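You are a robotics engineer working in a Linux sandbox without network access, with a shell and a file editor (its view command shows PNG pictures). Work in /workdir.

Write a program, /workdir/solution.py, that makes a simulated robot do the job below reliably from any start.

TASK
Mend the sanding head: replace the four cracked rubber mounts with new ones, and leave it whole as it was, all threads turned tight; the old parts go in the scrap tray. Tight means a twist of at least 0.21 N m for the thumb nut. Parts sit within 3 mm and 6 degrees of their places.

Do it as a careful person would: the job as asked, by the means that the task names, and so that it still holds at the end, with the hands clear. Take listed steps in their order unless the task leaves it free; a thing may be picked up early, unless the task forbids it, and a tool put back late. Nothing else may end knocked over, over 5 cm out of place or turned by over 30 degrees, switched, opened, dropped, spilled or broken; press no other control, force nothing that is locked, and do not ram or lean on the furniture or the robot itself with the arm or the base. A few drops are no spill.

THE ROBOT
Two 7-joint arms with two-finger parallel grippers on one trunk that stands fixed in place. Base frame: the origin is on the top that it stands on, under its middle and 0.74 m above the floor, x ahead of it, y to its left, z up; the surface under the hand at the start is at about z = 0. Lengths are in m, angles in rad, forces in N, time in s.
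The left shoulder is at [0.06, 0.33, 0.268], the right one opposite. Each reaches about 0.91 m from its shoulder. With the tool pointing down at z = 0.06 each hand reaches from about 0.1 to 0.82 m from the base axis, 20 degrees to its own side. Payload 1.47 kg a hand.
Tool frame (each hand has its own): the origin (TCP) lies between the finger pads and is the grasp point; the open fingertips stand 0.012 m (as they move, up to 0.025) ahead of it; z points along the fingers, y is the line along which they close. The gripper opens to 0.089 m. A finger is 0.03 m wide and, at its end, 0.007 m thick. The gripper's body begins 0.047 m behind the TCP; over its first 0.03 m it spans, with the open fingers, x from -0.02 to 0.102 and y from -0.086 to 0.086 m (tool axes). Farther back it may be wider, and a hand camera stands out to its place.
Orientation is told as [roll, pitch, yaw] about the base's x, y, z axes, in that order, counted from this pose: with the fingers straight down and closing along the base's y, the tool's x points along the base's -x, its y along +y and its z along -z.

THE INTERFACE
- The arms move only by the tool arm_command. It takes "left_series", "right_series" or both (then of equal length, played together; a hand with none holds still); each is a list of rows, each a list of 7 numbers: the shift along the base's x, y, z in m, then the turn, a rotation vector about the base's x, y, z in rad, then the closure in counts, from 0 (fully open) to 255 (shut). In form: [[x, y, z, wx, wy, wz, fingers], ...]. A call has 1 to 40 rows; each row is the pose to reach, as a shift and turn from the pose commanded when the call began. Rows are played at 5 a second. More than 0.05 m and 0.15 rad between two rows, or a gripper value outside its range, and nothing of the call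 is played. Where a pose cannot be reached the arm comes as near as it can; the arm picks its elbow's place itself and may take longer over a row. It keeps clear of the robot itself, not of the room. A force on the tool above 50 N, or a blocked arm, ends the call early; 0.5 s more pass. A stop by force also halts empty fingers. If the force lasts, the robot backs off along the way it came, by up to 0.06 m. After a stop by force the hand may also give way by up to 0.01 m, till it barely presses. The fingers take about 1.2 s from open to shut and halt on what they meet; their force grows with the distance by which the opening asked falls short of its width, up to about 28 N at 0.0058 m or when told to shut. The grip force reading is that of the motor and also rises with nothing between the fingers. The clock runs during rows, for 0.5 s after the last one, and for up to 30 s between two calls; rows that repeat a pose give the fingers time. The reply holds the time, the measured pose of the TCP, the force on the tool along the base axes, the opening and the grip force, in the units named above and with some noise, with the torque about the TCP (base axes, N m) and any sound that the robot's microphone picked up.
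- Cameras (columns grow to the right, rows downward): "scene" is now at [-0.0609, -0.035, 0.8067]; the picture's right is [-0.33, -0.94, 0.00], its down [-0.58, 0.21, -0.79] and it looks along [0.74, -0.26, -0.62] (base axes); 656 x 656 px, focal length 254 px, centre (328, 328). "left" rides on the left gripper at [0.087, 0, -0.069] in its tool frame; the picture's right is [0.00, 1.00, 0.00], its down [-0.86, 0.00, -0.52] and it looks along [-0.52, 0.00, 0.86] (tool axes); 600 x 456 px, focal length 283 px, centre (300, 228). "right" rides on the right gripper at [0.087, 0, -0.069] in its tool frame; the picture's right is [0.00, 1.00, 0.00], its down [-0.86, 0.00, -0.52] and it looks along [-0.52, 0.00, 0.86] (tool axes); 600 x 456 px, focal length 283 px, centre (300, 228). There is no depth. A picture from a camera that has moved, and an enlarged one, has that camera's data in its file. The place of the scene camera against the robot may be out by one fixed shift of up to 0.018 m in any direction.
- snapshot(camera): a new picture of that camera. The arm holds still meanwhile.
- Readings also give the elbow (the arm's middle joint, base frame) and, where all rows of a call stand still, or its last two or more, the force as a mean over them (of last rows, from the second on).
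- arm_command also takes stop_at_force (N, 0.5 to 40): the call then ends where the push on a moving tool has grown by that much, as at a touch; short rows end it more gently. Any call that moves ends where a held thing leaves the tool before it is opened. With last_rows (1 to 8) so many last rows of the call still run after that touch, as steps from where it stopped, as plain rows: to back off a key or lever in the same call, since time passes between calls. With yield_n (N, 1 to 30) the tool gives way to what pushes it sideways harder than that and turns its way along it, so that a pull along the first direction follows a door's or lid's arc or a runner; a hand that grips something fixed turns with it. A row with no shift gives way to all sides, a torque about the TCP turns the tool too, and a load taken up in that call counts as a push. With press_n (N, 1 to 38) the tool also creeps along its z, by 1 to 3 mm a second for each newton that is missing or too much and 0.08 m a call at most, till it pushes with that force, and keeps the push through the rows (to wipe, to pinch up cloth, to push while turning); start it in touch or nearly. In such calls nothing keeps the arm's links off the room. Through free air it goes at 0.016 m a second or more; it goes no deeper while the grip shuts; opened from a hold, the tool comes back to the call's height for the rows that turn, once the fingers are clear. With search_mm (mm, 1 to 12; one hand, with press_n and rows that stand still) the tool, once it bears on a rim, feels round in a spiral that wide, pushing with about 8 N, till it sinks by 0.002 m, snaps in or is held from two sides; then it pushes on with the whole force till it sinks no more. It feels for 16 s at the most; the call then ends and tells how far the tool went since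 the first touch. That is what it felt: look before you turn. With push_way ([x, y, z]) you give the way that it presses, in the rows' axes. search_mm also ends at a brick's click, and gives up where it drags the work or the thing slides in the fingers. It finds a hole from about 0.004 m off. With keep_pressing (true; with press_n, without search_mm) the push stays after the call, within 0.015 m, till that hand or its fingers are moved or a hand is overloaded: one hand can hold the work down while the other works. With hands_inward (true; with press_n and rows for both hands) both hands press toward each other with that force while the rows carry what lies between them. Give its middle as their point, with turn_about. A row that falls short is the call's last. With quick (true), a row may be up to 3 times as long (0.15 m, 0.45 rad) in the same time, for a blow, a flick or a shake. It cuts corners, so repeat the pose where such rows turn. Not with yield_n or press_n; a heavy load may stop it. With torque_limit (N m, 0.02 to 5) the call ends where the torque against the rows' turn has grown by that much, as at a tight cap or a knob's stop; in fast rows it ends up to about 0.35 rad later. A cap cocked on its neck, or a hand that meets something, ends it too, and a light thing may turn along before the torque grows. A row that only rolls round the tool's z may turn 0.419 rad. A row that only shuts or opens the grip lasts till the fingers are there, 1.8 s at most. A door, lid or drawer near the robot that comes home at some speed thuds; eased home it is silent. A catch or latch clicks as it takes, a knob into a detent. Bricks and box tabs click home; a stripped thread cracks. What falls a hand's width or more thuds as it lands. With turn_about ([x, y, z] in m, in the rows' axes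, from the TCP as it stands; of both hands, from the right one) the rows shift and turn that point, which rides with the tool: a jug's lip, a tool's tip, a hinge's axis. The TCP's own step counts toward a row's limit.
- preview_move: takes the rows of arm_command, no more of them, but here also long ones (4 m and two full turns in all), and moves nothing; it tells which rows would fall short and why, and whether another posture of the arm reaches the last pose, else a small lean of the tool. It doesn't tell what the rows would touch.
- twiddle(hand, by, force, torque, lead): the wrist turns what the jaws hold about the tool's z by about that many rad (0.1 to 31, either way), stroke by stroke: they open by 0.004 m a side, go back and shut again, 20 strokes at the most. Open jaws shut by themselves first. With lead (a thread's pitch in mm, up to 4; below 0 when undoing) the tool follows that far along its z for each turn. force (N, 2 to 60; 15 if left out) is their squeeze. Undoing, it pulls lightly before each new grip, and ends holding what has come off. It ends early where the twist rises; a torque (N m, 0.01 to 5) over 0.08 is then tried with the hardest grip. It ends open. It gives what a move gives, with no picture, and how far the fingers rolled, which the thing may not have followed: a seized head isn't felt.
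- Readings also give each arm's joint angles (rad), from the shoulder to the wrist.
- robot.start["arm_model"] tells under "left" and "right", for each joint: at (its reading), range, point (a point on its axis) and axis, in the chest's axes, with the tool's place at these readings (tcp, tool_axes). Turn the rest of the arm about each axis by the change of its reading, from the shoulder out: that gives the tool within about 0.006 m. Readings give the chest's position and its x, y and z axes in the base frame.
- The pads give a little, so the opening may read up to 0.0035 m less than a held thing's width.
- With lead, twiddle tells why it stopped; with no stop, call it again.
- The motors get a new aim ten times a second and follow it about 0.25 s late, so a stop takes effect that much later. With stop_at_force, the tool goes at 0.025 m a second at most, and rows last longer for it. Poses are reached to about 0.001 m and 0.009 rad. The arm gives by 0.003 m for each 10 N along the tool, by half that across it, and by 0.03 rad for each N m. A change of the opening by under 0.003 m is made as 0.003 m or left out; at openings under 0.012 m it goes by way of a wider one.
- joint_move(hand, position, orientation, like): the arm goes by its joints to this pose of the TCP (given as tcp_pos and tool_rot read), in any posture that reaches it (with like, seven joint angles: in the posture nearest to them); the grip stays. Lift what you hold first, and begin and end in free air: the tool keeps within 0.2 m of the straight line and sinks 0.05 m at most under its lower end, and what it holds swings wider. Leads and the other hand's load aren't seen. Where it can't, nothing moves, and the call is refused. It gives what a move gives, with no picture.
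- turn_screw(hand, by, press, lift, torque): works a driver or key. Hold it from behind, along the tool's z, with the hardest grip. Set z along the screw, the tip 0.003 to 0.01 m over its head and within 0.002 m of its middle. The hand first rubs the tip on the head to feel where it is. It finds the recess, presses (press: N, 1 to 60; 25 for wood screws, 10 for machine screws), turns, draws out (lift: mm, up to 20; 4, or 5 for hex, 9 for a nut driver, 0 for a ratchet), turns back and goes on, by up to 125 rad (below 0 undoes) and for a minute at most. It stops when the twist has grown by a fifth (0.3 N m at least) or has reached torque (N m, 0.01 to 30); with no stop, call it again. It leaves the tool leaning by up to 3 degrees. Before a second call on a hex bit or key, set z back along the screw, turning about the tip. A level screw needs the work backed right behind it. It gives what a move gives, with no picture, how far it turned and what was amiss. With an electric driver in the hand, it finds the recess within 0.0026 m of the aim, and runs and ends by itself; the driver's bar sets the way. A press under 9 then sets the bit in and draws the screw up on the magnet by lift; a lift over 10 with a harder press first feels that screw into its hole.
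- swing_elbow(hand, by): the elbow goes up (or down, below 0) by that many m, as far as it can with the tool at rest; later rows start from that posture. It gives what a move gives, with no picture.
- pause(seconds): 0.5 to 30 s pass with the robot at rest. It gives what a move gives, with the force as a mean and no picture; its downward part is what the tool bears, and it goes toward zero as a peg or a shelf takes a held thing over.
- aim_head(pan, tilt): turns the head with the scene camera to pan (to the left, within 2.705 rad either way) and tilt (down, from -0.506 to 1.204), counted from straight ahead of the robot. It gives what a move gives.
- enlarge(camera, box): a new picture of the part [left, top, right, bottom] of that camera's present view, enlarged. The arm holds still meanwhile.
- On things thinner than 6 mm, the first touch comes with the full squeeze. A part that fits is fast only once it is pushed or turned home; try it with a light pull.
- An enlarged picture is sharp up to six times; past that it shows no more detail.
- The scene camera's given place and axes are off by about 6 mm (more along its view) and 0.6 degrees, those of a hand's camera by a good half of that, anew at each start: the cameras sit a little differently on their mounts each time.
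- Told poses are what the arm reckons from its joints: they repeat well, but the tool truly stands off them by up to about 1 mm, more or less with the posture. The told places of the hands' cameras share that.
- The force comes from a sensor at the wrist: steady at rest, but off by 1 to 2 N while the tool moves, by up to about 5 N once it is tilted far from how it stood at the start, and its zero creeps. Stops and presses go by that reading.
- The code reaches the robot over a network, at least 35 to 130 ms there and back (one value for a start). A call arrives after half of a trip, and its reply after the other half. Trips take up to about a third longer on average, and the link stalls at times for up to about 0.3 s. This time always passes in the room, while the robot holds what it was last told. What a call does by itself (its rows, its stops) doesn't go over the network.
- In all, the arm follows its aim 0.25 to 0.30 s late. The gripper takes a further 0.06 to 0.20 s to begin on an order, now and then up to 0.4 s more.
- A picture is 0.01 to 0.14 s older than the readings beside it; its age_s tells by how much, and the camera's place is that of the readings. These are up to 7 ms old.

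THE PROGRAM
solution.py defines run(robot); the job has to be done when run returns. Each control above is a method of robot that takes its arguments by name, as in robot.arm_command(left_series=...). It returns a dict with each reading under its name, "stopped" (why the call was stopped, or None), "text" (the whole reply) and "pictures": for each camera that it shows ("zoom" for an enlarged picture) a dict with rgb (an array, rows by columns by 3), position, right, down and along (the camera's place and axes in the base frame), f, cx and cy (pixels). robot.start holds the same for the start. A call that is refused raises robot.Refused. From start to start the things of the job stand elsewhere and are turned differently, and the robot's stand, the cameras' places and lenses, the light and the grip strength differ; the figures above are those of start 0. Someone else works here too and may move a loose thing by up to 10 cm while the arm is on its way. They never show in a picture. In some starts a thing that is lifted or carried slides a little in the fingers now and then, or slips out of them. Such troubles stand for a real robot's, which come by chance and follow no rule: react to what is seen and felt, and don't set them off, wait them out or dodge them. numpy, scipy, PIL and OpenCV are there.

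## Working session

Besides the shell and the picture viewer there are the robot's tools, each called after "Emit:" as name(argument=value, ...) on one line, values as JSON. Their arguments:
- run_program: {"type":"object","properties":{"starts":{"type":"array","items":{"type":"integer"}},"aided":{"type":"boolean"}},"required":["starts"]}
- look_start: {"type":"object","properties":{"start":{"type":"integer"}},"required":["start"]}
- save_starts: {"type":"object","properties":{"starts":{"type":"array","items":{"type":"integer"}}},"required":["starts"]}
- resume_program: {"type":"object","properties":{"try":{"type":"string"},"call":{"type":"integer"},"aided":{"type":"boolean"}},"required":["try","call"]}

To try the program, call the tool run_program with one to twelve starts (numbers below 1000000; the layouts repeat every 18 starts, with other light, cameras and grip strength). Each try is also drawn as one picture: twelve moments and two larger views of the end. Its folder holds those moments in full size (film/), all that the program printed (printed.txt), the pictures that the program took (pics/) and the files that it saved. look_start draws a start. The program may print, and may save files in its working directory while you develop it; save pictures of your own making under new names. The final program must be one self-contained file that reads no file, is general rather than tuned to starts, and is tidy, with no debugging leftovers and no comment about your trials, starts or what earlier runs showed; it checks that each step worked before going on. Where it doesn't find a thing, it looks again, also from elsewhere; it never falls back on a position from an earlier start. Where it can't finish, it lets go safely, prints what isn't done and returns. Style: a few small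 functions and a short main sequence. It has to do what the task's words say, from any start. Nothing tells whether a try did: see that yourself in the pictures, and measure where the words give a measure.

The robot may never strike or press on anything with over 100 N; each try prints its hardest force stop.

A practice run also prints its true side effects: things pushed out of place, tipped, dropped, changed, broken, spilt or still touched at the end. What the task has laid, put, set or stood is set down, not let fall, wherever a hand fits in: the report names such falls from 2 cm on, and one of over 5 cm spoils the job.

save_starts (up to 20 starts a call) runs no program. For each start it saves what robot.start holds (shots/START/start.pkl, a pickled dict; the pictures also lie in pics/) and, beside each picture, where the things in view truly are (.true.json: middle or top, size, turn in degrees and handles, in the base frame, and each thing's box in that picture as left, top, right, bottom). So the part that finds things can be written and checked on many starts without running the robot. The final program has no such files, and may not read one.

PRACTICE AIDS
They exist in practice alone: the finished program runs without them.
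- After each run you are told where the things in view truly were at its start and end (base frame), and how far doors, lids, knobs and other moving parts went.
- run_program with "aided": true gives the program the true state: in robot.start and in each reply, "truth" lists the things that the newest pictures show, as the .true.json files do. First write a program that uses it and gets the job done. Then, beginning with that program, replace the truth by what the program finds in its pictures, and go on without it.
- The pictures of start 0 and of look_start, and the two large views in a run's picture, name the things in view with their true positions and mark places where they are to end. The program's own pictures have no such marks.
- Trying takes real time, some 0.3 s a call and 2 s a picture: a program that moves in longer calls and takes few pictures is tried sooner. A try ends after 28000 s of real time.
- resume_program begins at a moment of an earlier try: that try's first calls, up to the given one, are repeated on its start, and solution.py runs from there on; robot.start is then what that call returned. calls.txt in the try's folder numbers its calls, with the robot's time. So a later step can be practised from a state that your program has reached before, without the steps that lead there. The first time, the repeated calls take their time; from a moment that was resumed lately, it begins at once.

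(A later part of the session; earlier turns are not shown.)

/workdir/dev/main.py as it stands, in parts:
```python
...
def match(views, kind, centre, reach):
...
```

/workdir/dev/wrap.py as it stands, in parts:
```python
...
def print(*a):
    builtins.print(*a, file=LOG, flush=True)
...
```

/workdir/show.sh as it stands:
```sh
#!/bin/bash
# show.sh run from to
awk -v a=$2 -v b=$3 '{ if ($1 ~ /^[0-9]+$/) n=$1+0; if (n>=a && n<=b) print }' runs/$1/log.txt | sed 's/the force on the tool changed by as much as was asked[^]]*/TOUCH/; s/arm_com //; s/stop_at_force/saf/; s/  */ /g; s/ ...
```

Emit:
run_program(starts=[0,1,2,3,5,6,7,8,9,11,15,17], aided=true)

```text
start 0: the program ran to its end; ended at 814 s after 308 calls; force stops 0; side effects: none; picture: runs/013_start0/film.png
truly, at the start (base frame, m): new rubber mount middle [0.39, -0.343, 0.028], turned -35.0 degrees; new rubber mount middle [0.416, -0.307, 0.028], turned -35.0 degrees; new rubber mount middle [0.442, -0.27, 0.028], turned -35.0 degrees; new rubber mount middle [0.469, -0.233, 0.028], turned -35.0 degrees; pad plate middle [0.506, -0.414, 0.109], turned -45.0 degrees; sanding pad middle [0.506, -0.414, 0.124], turned -45.0 degrees; cracked rubber mount middle [0.449, -0.383, 0.092], turned -45.0 degrees; cracked rubber mount middle [0.474, -0.357, 0.092], turned -45.0 degrees; cracked rubber mount middle [0.537, -0.47, 0.092], turned -45.0 degrees; scrap tray top [0.667, -0.493, 0.004], turned 127.0 degrees; spares block middle [0.413, -0.277, 0.008], turned -35.0 degrees; leaflet middle [0.743, -0.223, 0.133], turned -38.0 degrees; scrap tray middle [0.667, -0.493, 0.015], turned 127.0 degrees
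truly, at the end (base frame, m): new rubber mount middle [0.562, -0.445, 0.092], turned -126.0 degrees; new rubber mount middle [0.474, -0.357, 0.092], turned -126.0 degrees; new rubber mount middle [0.537, -0.47, 0.092], turned -126.0 degrees; new rubber mount middle [0.45, -0.383, 0.092], turned -81.0 degrees; pad plate middle [0.505, -0.414, 0.109], turned -45.0 degrees; sanding pad middle [0.505, -0.414, 0.124], turned -45.0 degrees; cracked rubber mount middle [0.63, -0.492, 0.022], turned 30.0 degrees; scrap tray top [0.667, -0.493, 0.004], turned 127.0 degrees; spares block middle [0.412, -0.278, 0.008], turned -36.0 degrees; scrap tray middle [0.667, -0.493, 0.015], turned 127.0 degrees; leaflet middle [0.743, -0.223, 0.133], turned -38.0 degrees; walnut panel middle [0.696, -0.682, 0.047], turned -45.0 degrees; walnut panel middle [0.803, -0.576, 0.047], turned -45.0 degrees; panel rack middle [0.75, -0.629, 0.012], turned -45.0 degrees; cross bar middle [0.659, -0.734, 0.015], turned -45.0 degrees
real time 629

start 1: the program ran to its end; ended at 286 s after 59 calls; force stops 0; side effects: platen washer is still touched; picture: runs/013_start1/film.png
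truly, at the start (base frame, m): new rubber mount middle [0.467, 0.289, 0.028], turned 52.0 degrees; new rubber mount middle [0.432, 0.317, 0.028], turned 52.0 degrees; new rubber mount middle [0.396, 0.345, 0.028], turned 52.0 degrees; new rubber mount middle [0.361, 0.372, 0.028], turned 52.0 degrees; pad plate middle [0.484, 0.435, 0.109], turned 45.0 degrees; sanding pad middle [0.484, 0.435, 0.124], turned 45.0 degrees; cracked rubber mount middle [0.453, 0.378, 0.092], turned 45.0 degrees; cracked rubber mount middle [0.428, 0.404, 0.092], turned 45.0 degrees; cracked rubber mount middle [0.515, 0.492, 0.092], turned 45.0 degrees; scrap tray top [0.656, 0.525, 0.004], turned 38.0 degrees; leaflet middle [0.371, 0.578, 0.133], turned 46.0 degrees; leaflet middle [-0.006, 0.459, 0.811], turned 45.0 degrees
truly, at the end (base frame, m): new rubber mount middle [0.467, 0.289, 0.028], turned 52.0 degrees; new rubber mount middle [0.432, 0.317, 0.028], turned 52.0 degrees; new rubber mount middle [0.396, 0.345, 0.028], turned 52.0 degrees; new rubber mount middle [0.361, 0.372, 0.028], turned 52.0 degrees; pad plate middle [0.484, 0.435, 0.109], turned 45.0 degrees; thick washer middle [0.483, 0.436, 0.166], turned 45.0 degrees; thumb nut middle [0.526, 0.224, 0.006], turned -135.0 degrees; sanding pad middle [0.284, 0.313, 0.015], turned -56.0 degrees; cracked rubber mount middle [0.453, 0.378, 0.092], turned 45.0 degrees; cracked rubber mount middle [0.428, 0.404, 0.092], turned 45.0 degrees; scrap tray top [0.656, 0.525, 0.004], turned 38.0 degrees; leaflet middle [0.371, 0.578, 0.133], turned 46.0 degrees; spares block middle [0.401, 0.315, 0.008], turned 52.0 degrees; scrap tray middle [0.656, 0.525, 0.015], turned 38.0 degrees; walnut panel middle [0.718,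 0.661, 0.047], turned 45.0 degrees; walnut panel middle [0.682, 0.697, 0.047], turned 45.0 degrees
e "solution.py", line 545, in call
    r = f(**kw); s.n += 1
           ~~~~~~~~~~~~^^
Refused: it found no way there; nothing moved

real time 206

start 2: the program did not end by itself; ended at 20137 s after 25010 calls; force stops 0; side effects: orbit pad is still touched; picture: runs/013_start2/film.png
truly, at the start (base frame, m): new rubber mount middle [0.54, 0.275, 0.028], turned 61.0 degrees; new rubber mount middle [0.501, 0.297, 0.028], turned 61.0 degrees; new rubber mount middle [0.462, 0.319, 0.028], turned 61.0 degrees; new rubber mount middle [0.422, 0.341, 0.028], turned 61.0 degrees; pad plate middle [0.484, 0.435, 0.109], turned 45.0 degrees; sanding pad middle [0.484, 0.435, 0.124], turned 45.0 degrees; cracked rubber mount middle [0.453, 0.378, 0.092], turned 45.0 degrees; cracked rubber mount middle [0.428, 0.404, 0.092], turned 45.0 degrees; scrap tray top [0.588, 0.559, 0.004], turned -82.0 degrees; leaflet middle [-0.006, 0.459, 0.811], turned 45.0 degrees
truly, at the end (base frame, m): new rubber mount middle [0.54, 0.275, 0.028], turned 61.0 degrees; new rubber mount middle [0.501, 0.297, 0.028], turned 61.0 degrees; new rubber mount middle [0.462, 0.319, 0.028], turned 61.0 degrees; new rubber mount middle [0.422, 0.341, 0.028], turned 61.0 degrees; pad plate middle [0.484, 0.435, 0.109], turned 45.0 degrees; thick washer middle [0.484, 0.435, 0.117], turned 45.0 degrees; thumb nut middle [0.484, 0.435, 0.126], turned 45.0 degrees; sanding pad middle [0.165, 0.161, 0.114], turned 45.0 degrees; cracked rubber mount middle [0.453, 0.378, 0.092], turned 45.0 degrees; cracked rubber mount middle [0.428, 0.404, 0.092], turned 45.0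 degrees; spares block middle [0.472, 0.291, 0.008], turned 61.0 degrees

start 3: the program ran to its end; ended at 392 s after 123 calls; force stops 0; side effects: mount old2 is still touched; picture: runs/013_start3/film.png
truly, at the start (base frame, m): new rubber mount middle [0.46, 0.228, 0.028], turned 34.0 degrees; new rubber mount middle [0.435, 0.265, 0.028], turned 34.0 degrees; new rubber mount middle [0.409, 0.303, 0.028], turned 34.0 degrees; new rubber mount middle [0.384, 0.34, 0.028], turned 34.0 degrees; pad plate middle [0.484, 0.435, 0.109], turned 45.0 degrees; sanding pad middle [0.484, 0.435, 0.124], turned 45.0 degrees; cracked rubber mount middle [0.453, 0.378, 0.092], turned 45.0 degrees; cracked rubber mount middle [0.428, 0.404, 0.092], turned 45.0 degrees; scrap tray top [0.6, 0.567, 0.004], turned 54.0 degrees; leaflet middle [0.301, 0.653, 0.133], turned 38.0 degrees; spares block middle [0.405, 0.273, 0.008], turned 34.0 degrees; leaflet middle [-0.006, 0.459, 0.811], turned 45.0 degrees
truly, at the end (base frame, m): new rubber mount middle [0.46, 0.228, 0.028], turned 34.0 degrees; new rubber mount middle [0.435, 0.265, 0.028], turned 34.0 degrees; new rubber mount middle [0.409, 0.303, 0.028], turned 34.0 degrees; new rubber mount middle [0.384, 0.34, 0.028], turned 34.0 degrees; pad plate middle [0.687, 0.424, 0.005], turned 45.0 degrees; thick washer middle [0.294, 0.392, 0.003], turned -45.0 degrees; thumb nut middle [0.548, 0.328, 0.006], turned 135.0 degrees; sanding pad middle [0.176, 0.155, 0.017], turned 48.0 degrees; cracked rubber mount middle [0.453, 0.378, 0.092], turned 45.0 degrees; cracked rubber mount middle [0.587, 0.602, 0.022], turned -30.0 degrees; cracked rubber mount middle [0.54, 0.467, 0.174], turned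 45.0 degrees; cracked rubber mount middle [0.563, 0.569, 0.022], turned 150.0 degrees; scrap tray top [0.6, 0.567, 0.004], turned 54.0 degrees; scrap tray middle [0.6, 0.567, 0.015], turned 54.0 degrees; spares block middle [0.405, 0.273, 0.008], turned 34.0 degrees; walnut panel middle [0.718, 0.661, 0.047], turned 45.0 degrees
e "solution.py", line 545, in call
    r = f(**kw); s.n += 1
           ~~~~~~~~~~~~^^
Refused: it found no way there; nothing moved

real time 282

start 5: the program ran to its end; ended at 843 s after 312 calls; force stops 0; side effects: none; picture: runs/013_start5/film.png
truly, at the start (base frame, m): new rubber mount middle [0.351, -0.393, 0.028], turned -40.0 degrees; new rubber mount middle [0.38, -0.359, 0.028], turned -40.0 degrees; new rubber mount middle [0.409, -0.325, 0.028], turned -40.0 degrees; new rubber mount middle [0.438, -0.291, 0.028], turned -40.0 degrees; pad plate middle [0.506, -0.414, 0.109], turned -45.0 degrees; sanding pad middle [0.506, -0.414, 0.124], turned -45.0 degrees; cracked rubber mount middle [0.449, -0.383, 0.092], turned -45.0 degrees; cracked rubber mount middle [0.474, -0.357, 0.092], turned -45.0 degrees; scrap tray top [0.617, -0.55, 0.004], turned -52.0 degrees; spares block middle [0.379, -0.329, 0.008], turned -40.0 degrees; leaflet middle [0.529, 0.077, 0.811], turned -45.0 degrees
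truly, at the end (base frame, m): new rubber mount middle [0.563, -0.445, 0.092], turned -127.0 degrees; new rubber mount middle [0.474, -0.357, 0.092], turned -130.0 degrees; new rubber mount middle [0.537, -0.47, 0.092], turned -129.0 degrees; new rubber mount middle [0.449, -0.383, 0.092], turned -127.0 degrees; pad plate middle [0.505, -0.414, 0.109], turned -44.0 degrees; sanding pad middle [0.505, -0.414, 0.124], turned -45.0 degrees; cracked rubber mount middle [0.607, -0.585, 0.022], turned -150.0 degrees; cracked rubber mount middle [0.654, -0.547, 0.022], turned -150.0 degrees; cracked rubber mount middle [0.581, -0.551, 0.022], turned 45.0 degrees; scrap tray top [0.617, -0.55, 0.004], turned -52.0 degrees; spares block middle [0.379, -0.329, 0.008], turned -40.0 degrees; leaflet middle [0.705, -0.258, 0.133], turned -47.0 degrees; scrap tray middle [0.617, -0.55, 0.015], turned -52.0 degrees; walnut panel middle [0.767, -0.612, 0.047], turned -45.0 degrees; walnut panel middle [0.696, -0.682, 0.047], turned -45.0 degrees; walnut panel middle [0.803, -0.576, 0.047], turned -45.0 degrees
truly, parts that move: light switch rocker turns from -7 (shut) to 7 (open) degrees: 7 at the start, 7 to 7 on the way, 7 at the end
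real time 658

start 6: the program ran to its end; ended at 431 s after 122 calls; force stops 0; side effects: mount old2 is still touched; picture: runs/013_start6/film.png
truly, at the start (base frame, m): new rubber mount middle [0.495, 0.246, 0.028], turned 46.0 degrees; new rubber mount middle [0.463, 0.277, 0.028], turned 46.0 degrees; new rubber mount middle [0.43, 0.308, 0.028], turned 46.0 degrees; new rubber mount middle [0.398, 0.339, 0.028], turned 46.0 degrees; pad plate middle [0.484, 0.435, 0.109], turned 45.0 degrees; sanding pad middle [0.484, 0.435, 0.124], turned 45.0 degrees; cracked rubber mount middle [0.453, 0.378, 0.092], turned 45.0 degrees; scrap tray top [0.634, 0.426, 0.004], turned -22.0 degrees; spares block middle [0.433, 0.278, 0.008], turned 46.0 degrees; leaflet middle [0.327, 0.689, 0.133], turned 59.0 degrees
truly, at the end (base frame, m): new rubber mount middle [0.495, 0.246, 0.028], turned 46.0 degrees; new rubber mount middle [0.463, 0.277, 0.028], turned 46.0 degrees; new rubber mount middle [0.43, 0.308, 0.028], turned 46.0 degrees; new rubber mount middle [0.398, 0.339, 0.028], turned 46.0 degrees; pad plate middle [0.537, 0.616, 0.005], turned -45.0 degrees; thick washer middle [0.305, 0.382, 0.003], turned -45.0 degrees; thumb nut middle [0.571, 0.286, 0.006], turned 158.0 degrees; sanding pad middle [0.231, 0.157, 0.017], turned 45.0 degrees; cracked rubber mount middle [0.453, 0.378, 0.092], turned 45.0 degrees; cracked rubber mount middle [0.663, 0.446, 0.022], turned 75.0 degrees; cracked rubber mount middle [0.541, 0.467, 0.174], turned 45.0 degrees; cracked rubber mount middle [0.626, 0.461, 0.022], turned 75.0 degrees; scrap tray top [0.634, 0.426, 0.004], turned -22.0 degrees; scrap tray middle [0.634, 0.426,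 0.015], turned -22.0 degrees; spares block middle [0.433, 0.278, 0.008], turned 46.0 degrees; walnut panel middle [0.718, 0.661, 0.047], turned 45.0 degrees
e "solution.py", line 545, in call
    r = f(**kw); s.n += 1
           ~~~~~~~~~~~~^^
Refused: it found no way there; nothing moved

real time 313

start 7: the program ran to its end; ended at 285 s after 59 calls; force stops 0; side effects: platen washer is still touched; picture: runs/013_start7/film.png
truly, at the start (base frame, m): new rubber mount middle [0.492, 0.23, 0.028], turned 48.0 degrees; new rubber mount middle [0.459, 0.26, 0.028], turned 48.0 degrees; new rubber mount middle [0.425, 0.29, 0.028], turned 48.0 degrees; new rubber mount middle [0.391, 0.32, 0.028], turned 48.0 degrees; pad plate middle [0.484, 0.435, 0.109], turned 45.0 degrees; sanding pad middle [0.484, 0.435, 0.124], turned 45.0 degrees; cracked rubber mount middle [0.453, 0.378, 0.092], turned 45.0 degrees; cracked rubber mount middle [0.428, 0.404, 0.092], turned 45.0 degrees; cracked rubber mount middle [0.515, 0.491, 0.092], turned 45.0 degrees; scrap tray top [0.554, 0.579, 0.004], turned -98.0 degrees; leaflet middle [0.273, 0.698, 0.133], turned 40.0 degrees; leaflet middle [-0.006, 0.459, 0.811], turned 45.0 degrees
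truly, at the end (base frame, m): new rubber mount middle [0.492, 0.23, 0.028], turned 48.0 degrees; new rubber mount middle [0.459, 0.26, 0.028], turned 48.0 degrees; new rubber mount middle [0.425, 0.29, 0.028], turned 48.0 degrees; new rubber mount middle [0.391, 0.32, 0.028], turned 48.0 degrees; pad plate middle [0.484, 0.435, 0.109], turned 45.0 degrees; thick washer middle [0.485, 0.435, 0.167], turned 45.0 degrees; thumb nut middle [0.581, 0.297, 0.006], turned 45.0 degrees; sanding pad middle [0.161, 0.154, 0.017], turned 46.0 degrees; cracked rubber mount middle [0.453, 0.378, 0.092], turned 45.0 degrees; cracked rubber mount middle [0.428, 0.404, 0.092], turned 45.0 degrees; scrap tray top [0.554, 0.579, 0.004], turned -98.0 degrees; scrap tray middle [0.554, 0.579, 0.015], turned -98.0 degrees; spares block middle [0.428, 0.26, 0.008], turned 48.0 degrees; leaflet middle [0.273, 0.698, 0.133], turned 40.0 degrees; walnut panel middle [0.718, 0.661, 0.047], turned 45.0 degrees; walnut panel middle [0.682, 0.697, 0.047], turned 45.0 degrees
e "solution.py", line 545, in call
    r = f(**kw); s.n += 1
           ~~~~~~~~~~~~^^
Refused: it found no way there; nothing moved

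real time 203

start 8: the program ran to its end; ended at 39 s after 27 calls; force stops 0; side effects: orbit pad is still touched; picture: runs/013_start8/film.png
truly, at the start (base frame, m): new rubber mount middle [0.378, -0.437, 0.028], turned -36.0 degrees; new rubber mount middle [0.404, -0.401, 0.028], turned -36.0 degrees; new rubber mount middle [0.431, -0.364, 0.028], turned -36.0 degrees; new rubber mount middle [0.457, -0.328, 0.028], turned -36.0 degrees; pad plate middle [0.541, -0.449, 0.109], turned -45.0 degrees; sanding pad middle [0.541, -0.449, 0.124], turned -45.0 degrees; cracked rubber mount middle [0.484, -0.418, 0.092], turned -45.0 degrees; cracked rubber mount middle [0.572, -0.506, 0.092], turned -45.0 degrees; scrap tray top [0.46, -0.563, 0.004], turned -124.0 degrees; spares block middle [0.401, -0.371, 0.008], turned -36.0 degrees; scrap tray middle [0.46, -0.563, 0.015], turned -124.0 degrees; leaflet middle [0.699, -0.292, 0.133], turned -48.0 degrees
truly, at the end (base frame, m): new rubber mount middle [0.378, -0.437, 0.028], turned -36.0 degrees; new rubber mount middle [0.431, -0.364, 0.028], turned -36.0 degrees; new rubber mount middle [0.457, -0.328, 0.028], turned -36.0 degrees; pad plate middle [0.541, -0.449, 0.109], turned -45.0 degrees; sanding pad middle [0.541, -0.449, 0.175], turned -45.0 degrees; scrap tray top [0.46, -0.563, 0.004], turned -124.0 degrees; scrap tray middle [0.46, -0.563, 0.015], turned -124.0 degrees; leaflet middle [0.699, -0.292, 0.133], turned -48.0 degrees; spares block middle [0.401, -0.371, 0.008], turned -36.0 degrees; walnut panel middle [0.767, -0.682, 0.047], turned -45.0 degrees; walnut panel middle [0.732, -0.718, 0.047], turned -45.0 degrees; walnut panel middle [0.838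, -0.612, 0.047], turned -45.0 degrees; panel rack middle [0.785, -0.665, 0.012], turned -45.0 degrees; cross bar middle [0.694, -0.769, 0.015], turned -45.0 degrees; cross bar middle [0.658, -0.806, 0.015], turned -45.0 degrees
e "solution.py", line 545, in call
    r = f(**kw); s.n += 1
           ~~~~~~~~~~~~^^
Refused: it found no way there; nothing moved

real time 35

start 9: the program ran to its end; ended at 283 s after 58 calls; force stops 0; side effects: platen washer is still touched; picture: runs/013_start9/film.png
truly, at the start (base frame, m): new rubber mount middle [0.494, 0.241, 0.028], turned 46.0 degrees; new rubber mount middle [0.462, 0.273, 0.028], turned 46.0 degrees; new rubber mount middle [0.429, 0.304, 0.028], turned 46.0 degrees; new rubber mount middle [0.397, 0.335, 0.028], turned 46.0 degrees; pad plate middle [0.484, 0.435, 0.109], turned 45.0 degrees; sanding pad middle [0.484, 0.435, 0.124], turned 45.0 degrees; cracked rubber mount middle [0.453, 0.378, 0.092], turned 45.0 degrees; cracked rubber mount middle [0.428, 0.404, 0.092], turned 45.0 degrees; cracked rubber mount middle [0.515, 0.492, 0.092], turned 45.0 degrees; scrap tray top [0.589, 0.58, 0.004], turned 54.0 degrees; leaflet middle [0.333, 0.609, 0.133], turned 42.0 degrees; spares block middle [0.431, 0.274, 0.008], turned 46.0 degrees; scrap tray middle [0.589, 0.58, 0.015], turned 54.0 degrees
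truly, at the end (base frame, m): new rubber mount middle [0.494, 0.242, 0.028], turned 46.0 degrees; new rubber mount middle [0.462, 0.273, 0.028], turned 46.0 degrees; new rubber mount middle [0.429, 0.304, 0.028], turned 46.0 degrees; new rubber mount middle [0.397, 0.335, 0.028], turned 46.0 degrees; pad plate middle [0.484, 0.435, 0.109], turned 45.0 degrees; thick washer middle [0.486, 0.434, 0.168], turned 45.0 degrees; thumb nut middle [0.581, 0.296, 0.006], turned 45.0 degrees; sanding pad middle [0.333, 0.212, 0.019], turned 176.0 degrees; cracked rubber mount middle [0.453, 0.378, 0.092], turned 45.0 degrees; cracked rubber mount middle [0.428, 0.404, 0.092], turned 45.0 degrees; scrap tray top [0.589, 0.58, 0.004], turned 54.0 degrees; spares block middle [0.432, 0.274, 0.008], turned 46.0 degrees; leaflet middle [0.333, 0.609, 0.133], turned 42.0 degrees; scrap tray middle [0.589, 0.58, 0.015], turned 54.0 degrees; walnut panel middle [0.718, 0.661, 0.047], turned 45.0 degrees; walnut panel middle [0.682, 0.697, 0.047], turned 45.0 degrees
e "solution.py", line 545, in call
    r = f(**kw); s.n += 1
           ~~~~~~~~~~~~^^
Refused: it found no way there; nothing moved

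real time 206

start 11: the program ran to its end; ended at 650 s after 222 calls; force stops 0; side effects: mount new3 is still touched; picture: runs/013_start11/film.png
truly, at the start (base frame, m): new rubber mount middle [0.353, -0.331, 0.028], turned -45.0 degrees; new rubber mount middle [0.385, -0.299, 0.028], turned -45.0 degrees; new rubber mount middle [0.416, -0.267, 0.028], turned -45.0 degrees; new rubber mount middle [0.448, -0.236, 0.028], turned -45.0 degrees; pad plate middle [0.506, -0.414, 0.109], turned -45.0 degrees; sanding pad middle [0.506, -0.414, 0.124], turned -45.0 degrees; cracked rubber mount middle [0.449, -0.383, 0.092], turned -45.0 degrees; cracked rubber mount middle [0.474, -0.357, 0.092], turned -45.0 degrees; cracked rubber mount middle [0.537, -0.47, 0.092], turned -45.0 degrees; scrap tray top [0.593, -0.554, 0.004], turned 147.0 degrees; spares block middle [0.386, -0.269, 0.008], turned -45.0 degrees; leaflet middle [0.693, -0.246, 0.133], turned -46.0 degrees
truly, at the end (base frame, m): new rubber mount middle [0.562, -0.444, 0.092], turned -135.0 degrees; new rubber mount middle [0.474, -0.357, 0.092], turned -136.0 degrees; new rubber mount middle [0.536, -0.47, 0.092], turned -136.0 degrees; new rubber mount middle [0.443, -0.239, 0.173], turned -45.0 degrees; pad plate middle [0.388, -0.511, 0.005], turned -45.0 degrees; thick washer middle [0.504, -0.649, 0.003], turned -134.0 degrees; thumb nut middle [0.292, -0.416, 0.006], turned -151.0 degrees; sanding pad middle [0.132, -0.088, 0.017], turned -45.0 degrees; cracked rubber mount middle [0.581, -0.527, 0.012], turned 142.0 degrees; cracked rubber mount middle [0.558, -0.567, 0.022], turned 59.0 degrees; cracked rubber mount middle [0.594, -0.588, 0.022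], turned -30.0 degrees; scrap tray top [0.593, -0.554, 0.004], turned 147.0 degrees; spares block middle [0.382, -0.272, 0.008], turned -46.0 degrees; leaflet middle [0.693, -0.246, 0.133], turned -46.0 degrees; scrap tray middle [0.593, -0.554, 0.015], turned 147.0 degrees
e "solution.py", line 545, in call
    r = f(**kw); s.n += 1
           ~~~~~~~~~~~~^^
Refused: it found no way there; nothing moved

real time 492

start 15: the program ran to its end; ended at 301 s after 61 calls; force stops 0; side effects: platen washer is still touched; picture: runs/013_start15/film.png
truly, at the start (base frame, m): new rubber mount middle [0.541, 0.259, 0.028], turned 67.0 degrees; new rubber mount middle [0.5, 0.276, 0.028], turned 67.0 degrees; new rubber mount middle [0.458, 0.294, 0.028], turned 67.0 degrees; new rubber mount middle [0.417, 0.311, 0.028], turned 67.0 degrees; pad plate middle [0.484, 0.435, 0.109], turned 45.0 degrees; sanding pad middle [0.484, 0.435, 0.124], turned 45.0 degrees; cracked rubber mount middle [0.453, 0.378, 0.092], turned 45.0 degrees; cracked rubber mount middle [0.428, 0.404, 0.092], turned 45.0 degrees; cracked rubber mount middle [0.515, 0.491, 0.092], turned 45.0 degrees; scrap tray top [0.667, 0.485, 0.004], turned -42.0 degrees; leaflet middle [0.369, 0.593, 0.133], turned 41.0 degrees; spares block middle [0.471, 0.266, 0.008], turned 67.0 degrees; scrap tray middle [0.667, 0.485, 0.015], turned -42.0 degrees
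truly, at the end (base frame, m): new rubber mount middle [0.541, 0.259, 0.028], turned 67.0 degrees; new rubber mount middle [0.5, 0.276, 0.028], turned 67.0 degrees; new rubber mount middle [0.458, 0.294, 0.028], turned 67.0 degrees; new rubber mount middle [0.417, 0.311, 0.028], turned 67.0 degrees; pad plate middle [0.484, 0.435, 0.109], turned 45.0 degrees; thick washer middle [0.485, 0.435, 0.167], turned 45.0 degrees; thumb nut middle [0.602, 0.318, 0.006], turned -136.0 degrees; sanding pad middle [0.118, -0.033, 0.017], turned 123.0 degrees; cracked rubber mount middle [0.453, 0.378, 0.092], turned 45.0 degrees; cracked rubber mount middle [0.428, 0.404, 0.092], turned 45.0 degrees; scrap tray top [0.667, 0.485, 0.004], turned -42.0 degrees; leaflet middle [0.369, 0.593, 0.133], turned 41.0 degrees; spares block middle [0.471, 0.266, 0.008], turned 67.0 degrees; scrap tray middle [0.667, 0.485, 0.015], turned -42.0 degrees; walnut panel middle [0.718, 0.661, 0.047], turned 45.0 degrees; walnut panel middle [0.682, 0.697, 0.047], turned 45.0 degrees
e "solution.py", line 545, in call
    r = f(**kw); s.n += 1
           ~~~~~~~~~~~~^^
Refused: it found no way there; nothing moved

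real time 219

start 17: the program ran to its end; ended at 815 s after 309 calls; force stops 0; side effects: none; picture: runs/013_start17/film.png
truly, at the start (base frame, m): new rubber mount middle [0.342, -0.409, 0.028], turned -29.0 degrees; new rubber mount middle [0.364, -0.369, 0.028], turned -29.0 degrees; new rubber mount middle [0.386, -0.33, 0.028], turned -29.0 degrees; new rubber mount middle [0.407, -0.291, 0.028], turned -29.0 degrees; pad plate middle [0.506, -0.414, 0.109], turned -45.0 degrees; sanding pad middle [0.506, -0.414, 0.124], turned -45.0 degrees; cracked rubber mount middle [0.449, -0.383, 0.092], turned -45.0 degrees; cracked rubber mount middle [0.537, -0.47, 0.092], turned -45.0 degrees; scrap tray top [0.571, -0.571, 0.004], turned 29.0 degrees; spares block middle [0.357, -0.34, 0.008], turned -29.0 degrees; leaflet middle [0.733, -0.256, 0.133], turned -34.0 degrees; scrap tray middle [0.571, -0.571, 0.015], turned 29.0 degrees
truly, at the end (base frame, m): new rubber mount middle [0.448, -0.383, 0.092], turned -119.0 degrees; pad plate middle [0.505, -0.413, 0.109], turned -45.0 degrees; sanding pad middle [0.508, -0.414, 0.131], turned -45.0 degrees; cracked rubber mount middle [0.54, -0.555, 0.022], turned 120.0 degrees; spares block middle [0.359, -0.337, 0.008], turned -29.0 degrees; scrap tray middle [0.571, -0.571, 0.015], turned 29.0 degrees; leaflet middle [0.733, -0.256, 0.133], turned -34.0 degrees; walnut panel middle [0.732, -0.647, 0.047], turned -45.0 degrees; walnut panel middle [0.767, -0.612, 0.047], turned -45.0 degrees; walnut panel middle [0.696, -0.682, 0.047], turned -45.0 degrees; walnut panel middle [0.803, -0.576, 0.047], turned -45.0 degrees; panel rack middle [0.75, -0.629, 0.012], turned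 -45.0 degrees
real time 648
```

```bash
cd /workdir; cat > ev.sh <<'E'
#!/bin/bash
# events of a run
grep -v '^      T' runs/$1/log.txt | grep -E "^[a-zA-Z]|\['" | grep -v "stop_at_force': [346]} \[\"stopped in row [0-9]* ([a-z]* hand): the force" | sed 's/ p=.*w=/ w=/; s/q=\[[^]]*\]//; s/arm_com //; s/  */ /g' | grep -vE "${2:-^park|^calib|^head|^tray|^block|^offset|rolled.*strokes: [0-9]+'\]$|^set down.*dz -?(0\.000|0\.0$|[0-9.]*e-)|MOVED|pop}" | cut -c1-${3:-190} | head -${4:-40}
E
chmod +x ev.sh; for s in 1 9 15 7; do echo == $s; ./ev.sh 013_start$s; done; echo == 2; ./show.sh 013_start2 24 34 300; rm -f runs/013_start2/calls.txt
```

```text
== 1
== 9
== 15
== 7
== 2
 24 t=40.1 p=[0.4851 0.4358 0.1512] r=[ 0.002 0.002 -2.358] F=[-0.1 -0.4 -0.6] w=0.058 q=[-1.88 -0.62 1.51 2.24 0.72 1.08 0. ] ['heard: pop']
 T sanding p [0.485, 0.435, 0.136] y45.0 t0
 25 t=41.1 p=[0.4843 0.4357 0.1899] r=[ 0.002 0.002 -2.358] F=[ 0. -0.3 -0.3] w=0.058 q=[-1.81 -0.61 1.39 2.19 0.66 1.17 0.03] 
 T sanding p [0.484, 0.435, 0.175] y45.0 t0
 26 enlarge
 27 t=45.4 p=[0.1635 0.1607 0.1896] r=[-0.004 0.007 -2.354] F=[-0.3 0.4 0. ] w=0.058 q=[-0.05 -1.5 0.76 2.83 0.76 1.73 0.96] ['the left forearm leant on something, up to 52 N', 'hardest press of base, trunk or arm so far: 50 N', 'stops so far: 1', 'the arm was blocked (forearm on something outside);
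 T sanding p [0.163, 0.16, 0.175] y45.0 t1
 28 t=47.2 p=[0.1657 0.1614 0.1898] r=[-0.002 0.011 -2.347] F=[-0.3 0.2 -0.8] w=0.058 q=[-0.09 -1.53 0.77 2.82 0.78 1.76 0.92] ['the left forearm leant on something, up to 46 N', 'hardest press of base, trunk or arm so far: 50 N', 'stops so far: 2', 'the arm was blocked (forearm on something outside
 T sanding p [0.165, 0.161, 0.175] y46.0 t1
 29 t=51.8 p=[0.1657 0.1615 0.1302] r=[-0.003 0.011 -2.347] F=[-0.1 -0.1 -0.2] w=0.058 q=[ 0. -1.57 0.97 2.95 0.97 1.67 0.95] {'saf': 3} ['hardest press of base, trunk or arm so far: 50 N', 'stops so far: 2']
 T sanding p [0.165, 0.161, 0.115] y46.0 t1
 30 t=52.6 p=[0.1657 0.1614 0.1303] r=[-0.003 0.011 -2.347] F=[-0.1 -0.3 -0.3] w=0.058 q=[ 0. -1.57 0.97 2.95 0.97 1.67 0.95] {'saf': 3} ["left hand out of reach, approached as far as the arm can: row 1 (row 1: the arm would meet the robot's body; short by 0.003 m and 0.0 rad)", 'hardest press of ba
 31 t=53.4 p=[0.1657 0.1614 0.1303] r=[-0.003 0.011 -2.347] F=[-0.2 0. 0. ] w=0.058 q=[ 0. -1.57 0.97 2.95 0.97 1.67 0.95] {'saf': 3} ["left hand out of reach, approached as far as the arm can: row 1 (row 1: the arm would meet the robot's body; short by 0.003 m and 0.0 rad)", 'hardest press of base,
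 32 t=54.2 p=[0.1657 0.1614 0.1303] r=[-0.003 0.011 -2.347] F=[ 0.1 -0.1 -0.2] w=0.058 q=[ 0. -1.57 0.97 2.95 0.97 1.67 0.95] {'saf': 3} ["left hand out of reach, approached as far as the arm can: row 1 (row 1: the arm would meet the robot's body; short by 0.003 m and 0.0 rad)", 'hardest press of ba
 33 t=55.0 p=[0.1657 0.1614 0.1303] r=[-0.003 0.011 -2.347] F=[-0.1 0.1 -0.1] w=0.058 q=[ 0. -1.57 0.97 2.95 0.97 1.67 0.95] {'saf': 3} ["left hand out of reach, approached as far as the arm can: row 1 (row 1: the arm would meet the robot's body; short by 0.003 m and 0.0 rad)", 'hardest press of bas
 34 t=55.8 p=[0.1657 0.1614 0.1303] r=[-0.003 0.011 -2.347] F=[ 0. -0.1 -0.4] w=0.058 q=[ 0. -1.57 0.97 2.95 0.97 1.67 0.95] {'saf': 3} ["left hand out of reach, approached as far as the arm can: row 1 (row 1: the arm would meet the robot's body; short by 0.003 m and 0.0 rad)", 'hardest press of bas./ev.sh: line 3: unexpected EOF while looking for matching `''
./ev.sh: line 3: unexpected EOF while looking for matching `''
./ev.sh: line 3: unexpected EOF while looking for matching `''
./ev.sh: line 3: unexpected EOF while looking for matching `''
```

```bash
cd /workdir; for s in 0 5 17 11; do echo == $s; ./ev.sh 013_start$s "^park|^calib|^head|^tray|^block|^offset|rolled.*strokes: [0-9]+'\]$|^set down.*dz -?(0\.000|0\.0$|[0-9.]*e-)|MOVED|pop|LOC new|^nut" 230; done
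```

```text
== 0
== 5
== 17
== 11./ev.sh: line 3: unexpected EOF while looking for matching `''
./ev.sh: line 3: unexpected EOF while looking for matching `''
./ev.sh: line 3: unexpected EOF while looking for matching `''
./ev.sh: line 3: unexpected EOF while looking for matching `''
```

```bash
cd /workdir; rm ev.sh; head -c 200000 runs/013_start2/log.txt > /tmp/l && mv /tmp/l runs/013_start2/log.txt; cat > ev.py <<'E'
import sys,re
skip=re.compile(sys.argv[2] if len(sys.argv)>2 and sys.argv[2] else r'^(park|calib|head|tray|block|offset|MOVED|LOC new|nut )')
W=int(sys.argv[3]) if len(sys.argv)>3 else 200
for run in sys.argv[1].split(','):
    print('==',run); n=0
    for l in open(f'runs/{run}/log.txt'):
        l=l.rstrip()
        if l.startswith('      T') or skip.search(l): continue
        if l.startswith(' '):
            m=re.search(r'\[["\'].*\]$',l)
            if not m or not re.match(r'\s+\d+ ',l): continue
            msgs=[x for x in eval(m.group(0)) if not re.search('changed by as much|fingers rolled|strokes|heard: pop|hardest press|stops so far|went since|it sank|come off its',x)]
            if not msgs: continue
            l=' '.join(l.split()[:3])+' '+re.search(r'p=\[[^\]]*\]',l).group(0)+' '+re.search(r'w=\S+',l).group(0)+' '+str(msgs)
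        m=re.match(r'(set down|insert|searched).* (\S+)$',l)
        if m:
            v=float(m.group(2))
            if abs(v)<0.0012: continue
            l=l[:m.start(2)]+f'{v*1e3:.1f}'
        print(l[:W]); n+=1
        if n>40: break
E
python3 ev.py 013_start1,013_start9,013_start15,013_start7,013_start3,013_start6,013_start0,013_start5,013_start17,013_start11 | grep -v "^Trace\|^Refused"
```

```text
== 013_start1
27 arm_com t=45.9 p=[0.1862 0.1833 0.1868] w=0.0581 ['the left forearm leant on something, up to 31 N', 'stopped in row 13 (left hand): the arm was blocked (forearm on something outside); the commande
28 arm_com t=46.8 p=[0.1872 0.1844 0.1877] w=0.0581 ['the left forearm leant on something, up to 50 N', 'stopped in row 1 (left hand): the arm was blocked (forearm on something outside); the commanded
29 arm_com t=47.7 p=[0.1904 0.1861 0.1887] w=0.0581 ['the left forearm leant on something, up to 43 N', 'stopped in row 1 (left hand): the arm was blocked (forearm on something outside); the commanded
set down pad dz 156.7
30 arm_com t=48.9 p=[0.1899 0.186  0.1884] w=0.0725 ['the left forearm leant on something, up to 19 N']
31 arm_com t=49.9 p=[0.1897 0.186  0.2193] w=0.0725 ['the left forearm leant on something, up to 17 N']

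== 013_start9
27 arm_com t=47.4 p=[0.1804 0.186  0.1884] w=0.058 ['the left forearm leant on something, up to 55 N', 'stopped in row 13 (left hand): the arm was blocked (forearm on something outside); the commanded
28 arm_com t=49.2 p=[0.1824 0.1872 0.1894] w=0.058 ['the left forearm leant on something, up to 55 N', 'stopped in row 1 (left hand): the arm was blocked (forearm on something outside); the commanded 
29 arm_com t=50.2 p=[0.184  0.1881 0.19  ] w=0.058 ['the left forearm leant on something, up to 40 N', 'stopped in row 1 (left hand): the arm was blocked (forearm on something outside); the commanded 
set down pad dz 158.0
30 arm_com t=51.5 p=[0.184  0.1881 0.1899] w=0.0725 ['the left forearm leant on something, up to 15 N', 'heard: thud']
31 arm_com t=52.5 p=[0.1859 0.1892 0.1935] w=0.0725 ['the left forearm leant on something, up to 36 N', 'stopped in row 2 (left hand): the arm was blocked (forearm on something outside); the commanded
32 arm_com t=55.8 p=[0.4857 0.4354 0.1897] w=0.0725 ['the left forearm leant on something, up to 15 N']

== 013_start15
set down pad dz 16.9

== 013_start7
27 arm_com t=50.4 p=[0.157  0.1537 0.1887] w=0.0581 ['the left forearm leant on something, up to 27 N', 'stopped in row 14 (left hand): the arm was blocked (forearm on something outside); the commande
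28 arm_com t=51.4 p=[0.1607 0.1554 0.189 ] w=0.0581 ['the left forearm leant on something, up to 51 N', 'stopped in row 1 (left hand): the arm was blocked; the commanded pose is now the measured one']
29 arm_com t=52.8 p=[0.1612 0.1551 0.184 ] w=0.0581 ['the left forearm leant on something, up to 99 N', 'stopped in row 4 (left hand): the arm was blocked (forearm on something outside); the commanded
set down pad dz 152.0
30 arm_com t=54.5 p=[0.1612 0.1549 0.1838] w=0.0725 ['the left forearm leant on something, up to 13 N', 'heard: thud']
31 arm_com t=55.5 p=[0.1633 0.1562 0.1839] w=0.0725 ['the left forearm leant on something, up to 29 N', 'stopped in row 1 (left hand): the arm was blocked (forearm on something outside); the commanded
32 arm_com t=56.5 p=[0.1648 0.1569 0.1841] w=0.0725 ['the left forearm leant on something, up to 37 N', 'stopped in row 1 (left hand): the arm was blocked (forearm on something outside); the commanded
33 arm_com t=59.9 p=[0.4845 0.4349 0.1897] w=0.0725 ['the left forearm leant on something, up to 11 N']

== 013_start3
27 arm_com t=47.0 p=[0.1733 0.1545 0.1883] w=0.0581 ['the left forearm leant on something, up to 47 N', 'stopped in row 14 (left hand): the arm was blocked (forearm on something outside); the commande
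28 arm_com t=48.0 p=[0.1754 0.1564 0.1889] w=0.0581 ['the left forearm leant on something, up to 56 N', 'stopped in row 1 (left hand): the arm was blocked; the commanded pose is now the measured one']
29 arm_com t=52.7 p=[0.1754 0.1559 0.13  ] w=0.0581 ['the left forearm leant on something, up to 38 N']
30 arm_com t=53.7 p=[0.1759 0.1573 0.13  ] w=0.0581 ['the left forearm leant on something, up to 42 N', 'stopped in row 1 (left hand): the arm was blocked; the commanded pose is now the measured one']
set down pad dz 98.0
31 arm_com t=55.0 p=[0.1765 0.1563 0.1299] w=0.0723 ['the left forearm leant on something, up to 9 N', 'heard: thud']
32 arm_com t=56.9 p=[0.1837 0.1494 0.1413] w=0.0723 ['the left forearm leant on something, up to 50 N', 'stopped in row 2 (left hand): the arm was blocked (forearm on something outside); the commanded
set down nut dz 1.7

== 013_start6
set down nut dz 3.2

== 013_start0
insert new mount short 6.2
insert new mount short 4.3
insert new mount short 5.2
LOC plate score 0.85 share 0.92 err [-2.  -1.6] vs expected [-0.2 -1.7]
LOC washer score 0.76 share 1.02 err [-1.8 -0.8] vs expected [-0.6 -1.1]
insert washer short 17.5
LOC nut score 0.77 share 1.02 err [-2.4 -2.1] vs expected [-1.  -0.9]
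insert nut short 11.1
281 twiddle t=775.4 p=[ 0.5049 -0.4144  0.152 ] w=0.0416 ['stopped: the twist at the wrist rose to the torque asked for']
LOC pad score 0.91 share 0.97 err [-1.1 -0.6] vs expected [-0.8  0.3]
302 arm_com t=806.7 p=[ 0.5041 -0.414   0.1381] w=0.0581 ['heard: snap']
pressed -0.0008999999999999841
== 013_start5
insert new mount short 6.2
insert new mount short 5.6
insert new mount short 6.3
insert new mount short 6.0
LOC plate score 0.88 share 0.72 err [-1.8 -1.8] vs expected [-1.  -1.3]
insert plate short 4.9
LOC washer score 0.80 share 1.02 err [0.1 0.1] vs expected [-0.6  0. ]
insert washer short 16.6
LOC nut score 0.79 share 1.02 err [-2.2 -1.1] vs expected [-1.5  0.2]
insert nut short 7.9
286 twiddle t=805.2 p=[ 0.5051 -0.414   0.1511] w=0.0425 ['stopped: the twist at the wrist rose to the torque asked for']
LOC pad score 0.89 share 0.61 err [-0.9  0.6] vs expected [-0.8 -1.1]
insert pad short 5.2
306 arm_com t=835.8 p=[ 0.5041 -0.4139  0.1383] w=0.0581 ['heard: snap']
pressed -0.0006999999999999784
== 013_start17
insert new mount short 5.5
insert new mount short 4.0
insert new mount short 5.2
LOC plate score 0.80 share 0.36 err [-2.8  5.9] vs expected [-1.6  4.7]
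insert plate short 26.3
LOC washer score 0.77 share 1.02 err [-0.3  2.6] vs expected [-0.9  1.2]
insert washer short 16.3
LOC nut score 0.79 share 1.02 err [-0.3  2.6] vs expected [0.  3.2]
insert nut short 11.0
283 twiddle t=777.4 p=[ 0.506  -0.4131  0.1465] w=0.0422 ['stopped: the twist at the wrist rose to the torque asked for']
LOC pad score 0.88 share 0.84 err [-0.5  3. ] vs expected [0.7 2. ]
insert pad short 6.9
pressed 0.006800000000000028
== 013_start11
set down pad dz 1.4
set down nut dz 2.4
insert new mount short 5.7
insert new mount short 5.8
insert new mount short 6.3
```

```bash
cd /workdir; cat > /tmp/ins.py <<'E'
import re,sys,pickle,numpy as np
np.set_printoptions(precision=1,suppress=True,linewidth=200)
for run in sys.argv[1].split(','):
    L=[l for l in open(f'runs/{run}/log.txt') if not l.startswith('      T')]
    D=pickle.load(open(f'runs/{run}/dev.pkl','rb')); H,Y=D['head']
    print('==',run,[l.strip() for l in L if l.startswith(('calib','offset'))])
    def uv(l):
        p=np.array(re.search(r'p=\[([^\]]*)\]',l).group(1).split(),float)-H
        r=np.array(re.search(r'r=\[([^\]]*)\]',l).group(1).split(),float)
        x=np.array([p[0]*np.cos(Y)+p[1]*np.sin(Y),-p[0]*np.sin(Y)+p[1]*np.cos(Y)])*1e3
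        if abs(x[0])>30: x-=np.sign(x)*[62,18]
        return x
    for i,l in enumerate(L):
        if l.startswith('insert'):
            j=i+1
            while ' p=' not in L[j]: j+=1
            F=re.search(r'F=\[[^\]]*\]',L[j]).group(0)
            print(l[:14],'hover',uv(L[i-3]),'touch',uv(L[i-1]),'short %.1f'%(float(l.split()[-1])*1e3),'after',uv(L[j]),F)
    for i,l in enumerate(L[:130]):
        if "'stop_at_force': 6" in l: print('  pick',uv(l),'->',uv(L[i+1]),re.search(r'F=\[[^\]]*\]',L[i+1]).group(0))
E
python3 /tmp/ins.py 011_start4,013_start0,013_start5,013_start17
```

```text
== 011_start4 ['calib 0.5967261904761905 [ 0.5052 -0.4149  0.141 ] -45.06294674753228 [-0.0003  0.0046  0.0003  0.0072  0.0019  0.0017]', 'offset [-0.0008 -0.0009]']
insert new mou hover [-0.1 -0.3] touch [0.1 0.5] short 4.9 after [-1.1  0.5] F=[1.1 1.  0.3]
insert new mou hover [-0.1 -0.1] touch [-0.   0.4] short 0.5 after [-0.   0.4] F=[ 0.2 -0.3 -0.4]
insert new mou hover [-0.3  0.1] touch [0.1 0.5] short 4.3 after [-1. -0.] F=[0.9 1.7 0.2]
insert new mou hover [-0.3 -0.1] touch [0.8 0.5] short 5.8 after [-0.8  0.7] F=[ 0.5  0.4 -0.3]
insert plate s hover [ 0.6 -0.2] touch [0.4 0.1] short 12.0 after [-0.1  0.6] F=[1.4 0.7 4.6]
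insert washer  hover [-0.3  0.3] touch [0.1 0.6] short 0.2 after [0.1 0.6] F=[ 0.2 -0.1 -0.9]
insert nut sho hover [-0.6  0.6] touch [-0.5  0.9] short 7.2 after [-0.7  0.7] F=[ 0.2 -0.3 -0.6]
insert pad sho hover [-0.4  0.1] touch [-0.1  0.5] short 5.2 after [0.3 1.3] F=[-12.3   4.   24.7]
  pick [-0.5 -0.4] -> [-0.1  1. ] F=[1.5 2.4 1.8]
  pick [0.1 0.3] -> [-0.7  0.7] F=[ 0.1 -0.1 -0.4]
  pick [0.4 0.6] -> [0.4 0.6] F=[ 0.  -0.1 -0.1]
  pick [-0.2 -0.1] -> [-0.2  0.2] F=[0.8 0.2 1.6]
  pick [-0.1 -0.1] -> [-0.1 -0.1] F=[-0.2 -0.1 -0.3]
  pick [ 0.2 -0.5] -> [-0.1 -0.5] F=[-0.8  0.5 -0.6]
== 013_start0 ['calib 0.6294642857142857 [ 0.5039 -0.415   0.141 ] -45.208805251605824 [-0.0006 -0.0006  0.0013  0.0046  0.0016  0.0014]', 'offset [-0.0021 -0.001 ]']
insert new mou hover [-0.1 -0.5] touch [-0.2 -0.4] short 6.2 after [0.2 0.6] F=[-0.8 -1.2 -0.3]
insert new mou hover [ 0.6 -0.6] touch [0.2 1.1] short 4.3 after [0.1 2.2] F=[-0.6 -0.9 -0.2]
insert new mou hover [ 0.5 -0.3] touch [ 0.3 -0. ] short 5.2 after [0.  2.2] F=[-0.7 -1.3  0.3]
insert new mou hover [0.1 0.3] touch [0.4 0.9] short -0.1 after [0.4 0.9] F=[-0.5 -0.7 -1. ]
insert plate s hover [-0.   0.5] touch [0.2 0.7] short 0.9 after [0.2 0.8] F=[-0.5 -0.4 -1.1]
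insert washer  hover [ 0.8 -0.1] touch [ 0.6 -0.6] short 17.5 after [-0.6  1.5] F=[-0.4 -0.4 -0.3]
insert nut sho hover [-0.1 -0. ] touch [ 0.2 -0.3] short 11.1 after [1.  1.3] F=[-0.3 -0.7 -0.8]
insert pad sho hover [-0.5  0.3] touch [-0.3  0.8] short 0.5 after [-0.5  0.8] F=[-14.    2.4  24.4]
  pick [ 0.4 -0.1] -> [0.3 1.3] F=[4.2 0.7 0.3]
  pick [-0.   0.3] -> [0.8 1.2] F=[-0.2 -0.1 -0.3]
  pick [-0.  -0.2] -> [0.  0.1] F=[0.4 0.1 0.5]
  pick [-0.8  0. ] -> [-0.9  0.5] F=[-0.2 -0.1 -0.1]
  pick [0.6 0.2] -> [0.5 0.2] F=[-0.6 -0.4 -0.4]
  pick [ 0.4 -0.1] -> [ 0.4 -0.4] F=[-0.1 -1.  -0.5]
== 013_start5 ['calib 0.4077380952380953 [ 0.5037 -0.415   0.141 ] -44.8535700022666 [-0.0004  0.0009  0.0009  0.0016  0.0028  0.0055]', 'offset [-0.0023 -0.001 ]']
insert new mou hover [ 0.4 -0.6] touch [ 0.5 -0.1] short 6.2 after [0.2 3. ] F=[ 0.7 -0.6  0.5]
insert new mou hover [ 0.2 -0.5] touch [ 0.3 -0.2] short 5.6 after [0.3 3.4] F=[0.7 0.3 0.6]
insert new mou hover [ 0.6 -0.1] touch [-0.2 -0.1] short 6.3 after [0.2 2.7] F=[ 0.7 -0.2  0.8]
insert new mou hover [-0.2 -0.3] touch [0.  0.2] short 6.0 after [0.7 3.4] F=[-0.3  0.1  0.3]
insert plate s hover [-0.3  0.8] touch [0.  0.4] short 4.9 after [-0.2  1. ] F=[1.4 0.1 3.6]
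insert washer  hover [-0.1 -0.9] touch [ 0.2 -1.1] short 16.6 after [0.7 0.9] F=[-0.2  0.5  1.2]
insert nut sho hover [0.4 0.6] touch [0.2 1.2] short 7.9 after [0.7 1.4] F=[0.3 0.1 0. ]
insert pad sho hover [-0.4 -0. ] touch [-0.1  0.7] short 5.2 after [-0.5  1. ] F=[-11.2   3.7  24.4]
  pick [ 0. -0.] -> [-0.2  1. ] F=[1.1 2.5 0.4]
  pick [-0.7  0.7] -> [1.1 1.3] F=[ 0.4 -0.1 -0.2]
  pick [0.4 0.2] -> [0.3 0.3] F=[0.1 0.4 0.3]
  pick [0.2 0.2] -> [0.2 0.6] F=[0.3 0.1 0.4]
  pick [0.5 0.7] -> [0.5 0.6] F=[-0.2 -0.2  0.1]
  pick [-0.4  0.2] -> [0.1 0.4] F=[ 1.4 -1.2 -0.1]
== 013_start17 ['calib 0.4494047619047619 [ 0.5053 -0.4118  0.141 ] -44.92733941657204 [-0.0018  0.0022 -0.0012  0.0057  0.0103 -0.0008]', 'offset [-0.0007  0.0022]']
insert new mou hover [ 0.7 -0.4] touch [1.  0.2] short -0.5 after [-0.3  0.1] F=[ 0.3 -0.1 -0.5]
insert new mou hover [ 0.4 -0.5] touch [-0.4 -0.3] short 5.5 after [1.  0.2] F=[1.  0.7 0.6]
insert new mou hover [ 1.2 -0.9] touch [1.1 0.3] short 4.0 after [-0.   1.7] F=[ -2.7 -11.2   6.7]
insert new mou hover [ 0.3 -0.5] touch [0.5 0.5] short 5.2 after [0.7 0.7] F=[0.8 0.4 0.1]
insert plate s hover [ 0.3 -0.6] touch [ 0.3 -0.2] short 26.3 after [-1.4 -0.5] F=[ 0.4 -0.3 -2.7]
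insert washer  hover [0.5 0.1] touch [ 0.4 -0.2] short 16.3 after [-0. -2.] F=[ 0.4  0.9 -0.4]
insert nut sho hover [-0.1 -0.2] touch [-0.4 -0.3] short 11.0 after [ 2.  -0.3] F=[ 0.2  0.6 -0.4]
insert pad sho hover [0.3 0.1] touch [0.6 0.1] short 6.9 after [1.2 0.8] F=[-11.5   3.3  23.8]
  pick [0.1 0.3] -> [ 0.3 -0.9] F=[-3.4 -1.7  3.5]
  pick [-0.1 -0.1] -> [ 1.1 -1.1] F=[ 0.1  0.5 -0.5]
  pick [-0.2 -0. ] -> [-0.  -0.2] F=[-0.2 -0.2 -0.5]
  pick [-0.1 -0.1] -> [-0.1 -0.5] F=[ 0.2 -0.3 -0.2]
  pick [0.4 0.1] -> [0.6 0.1] F=[ 0.9 -0.8 -0.1]
  pick [0.4 0.2] -> [0.8 0.2] F=[ 1.1 -1.  -0.4]
```

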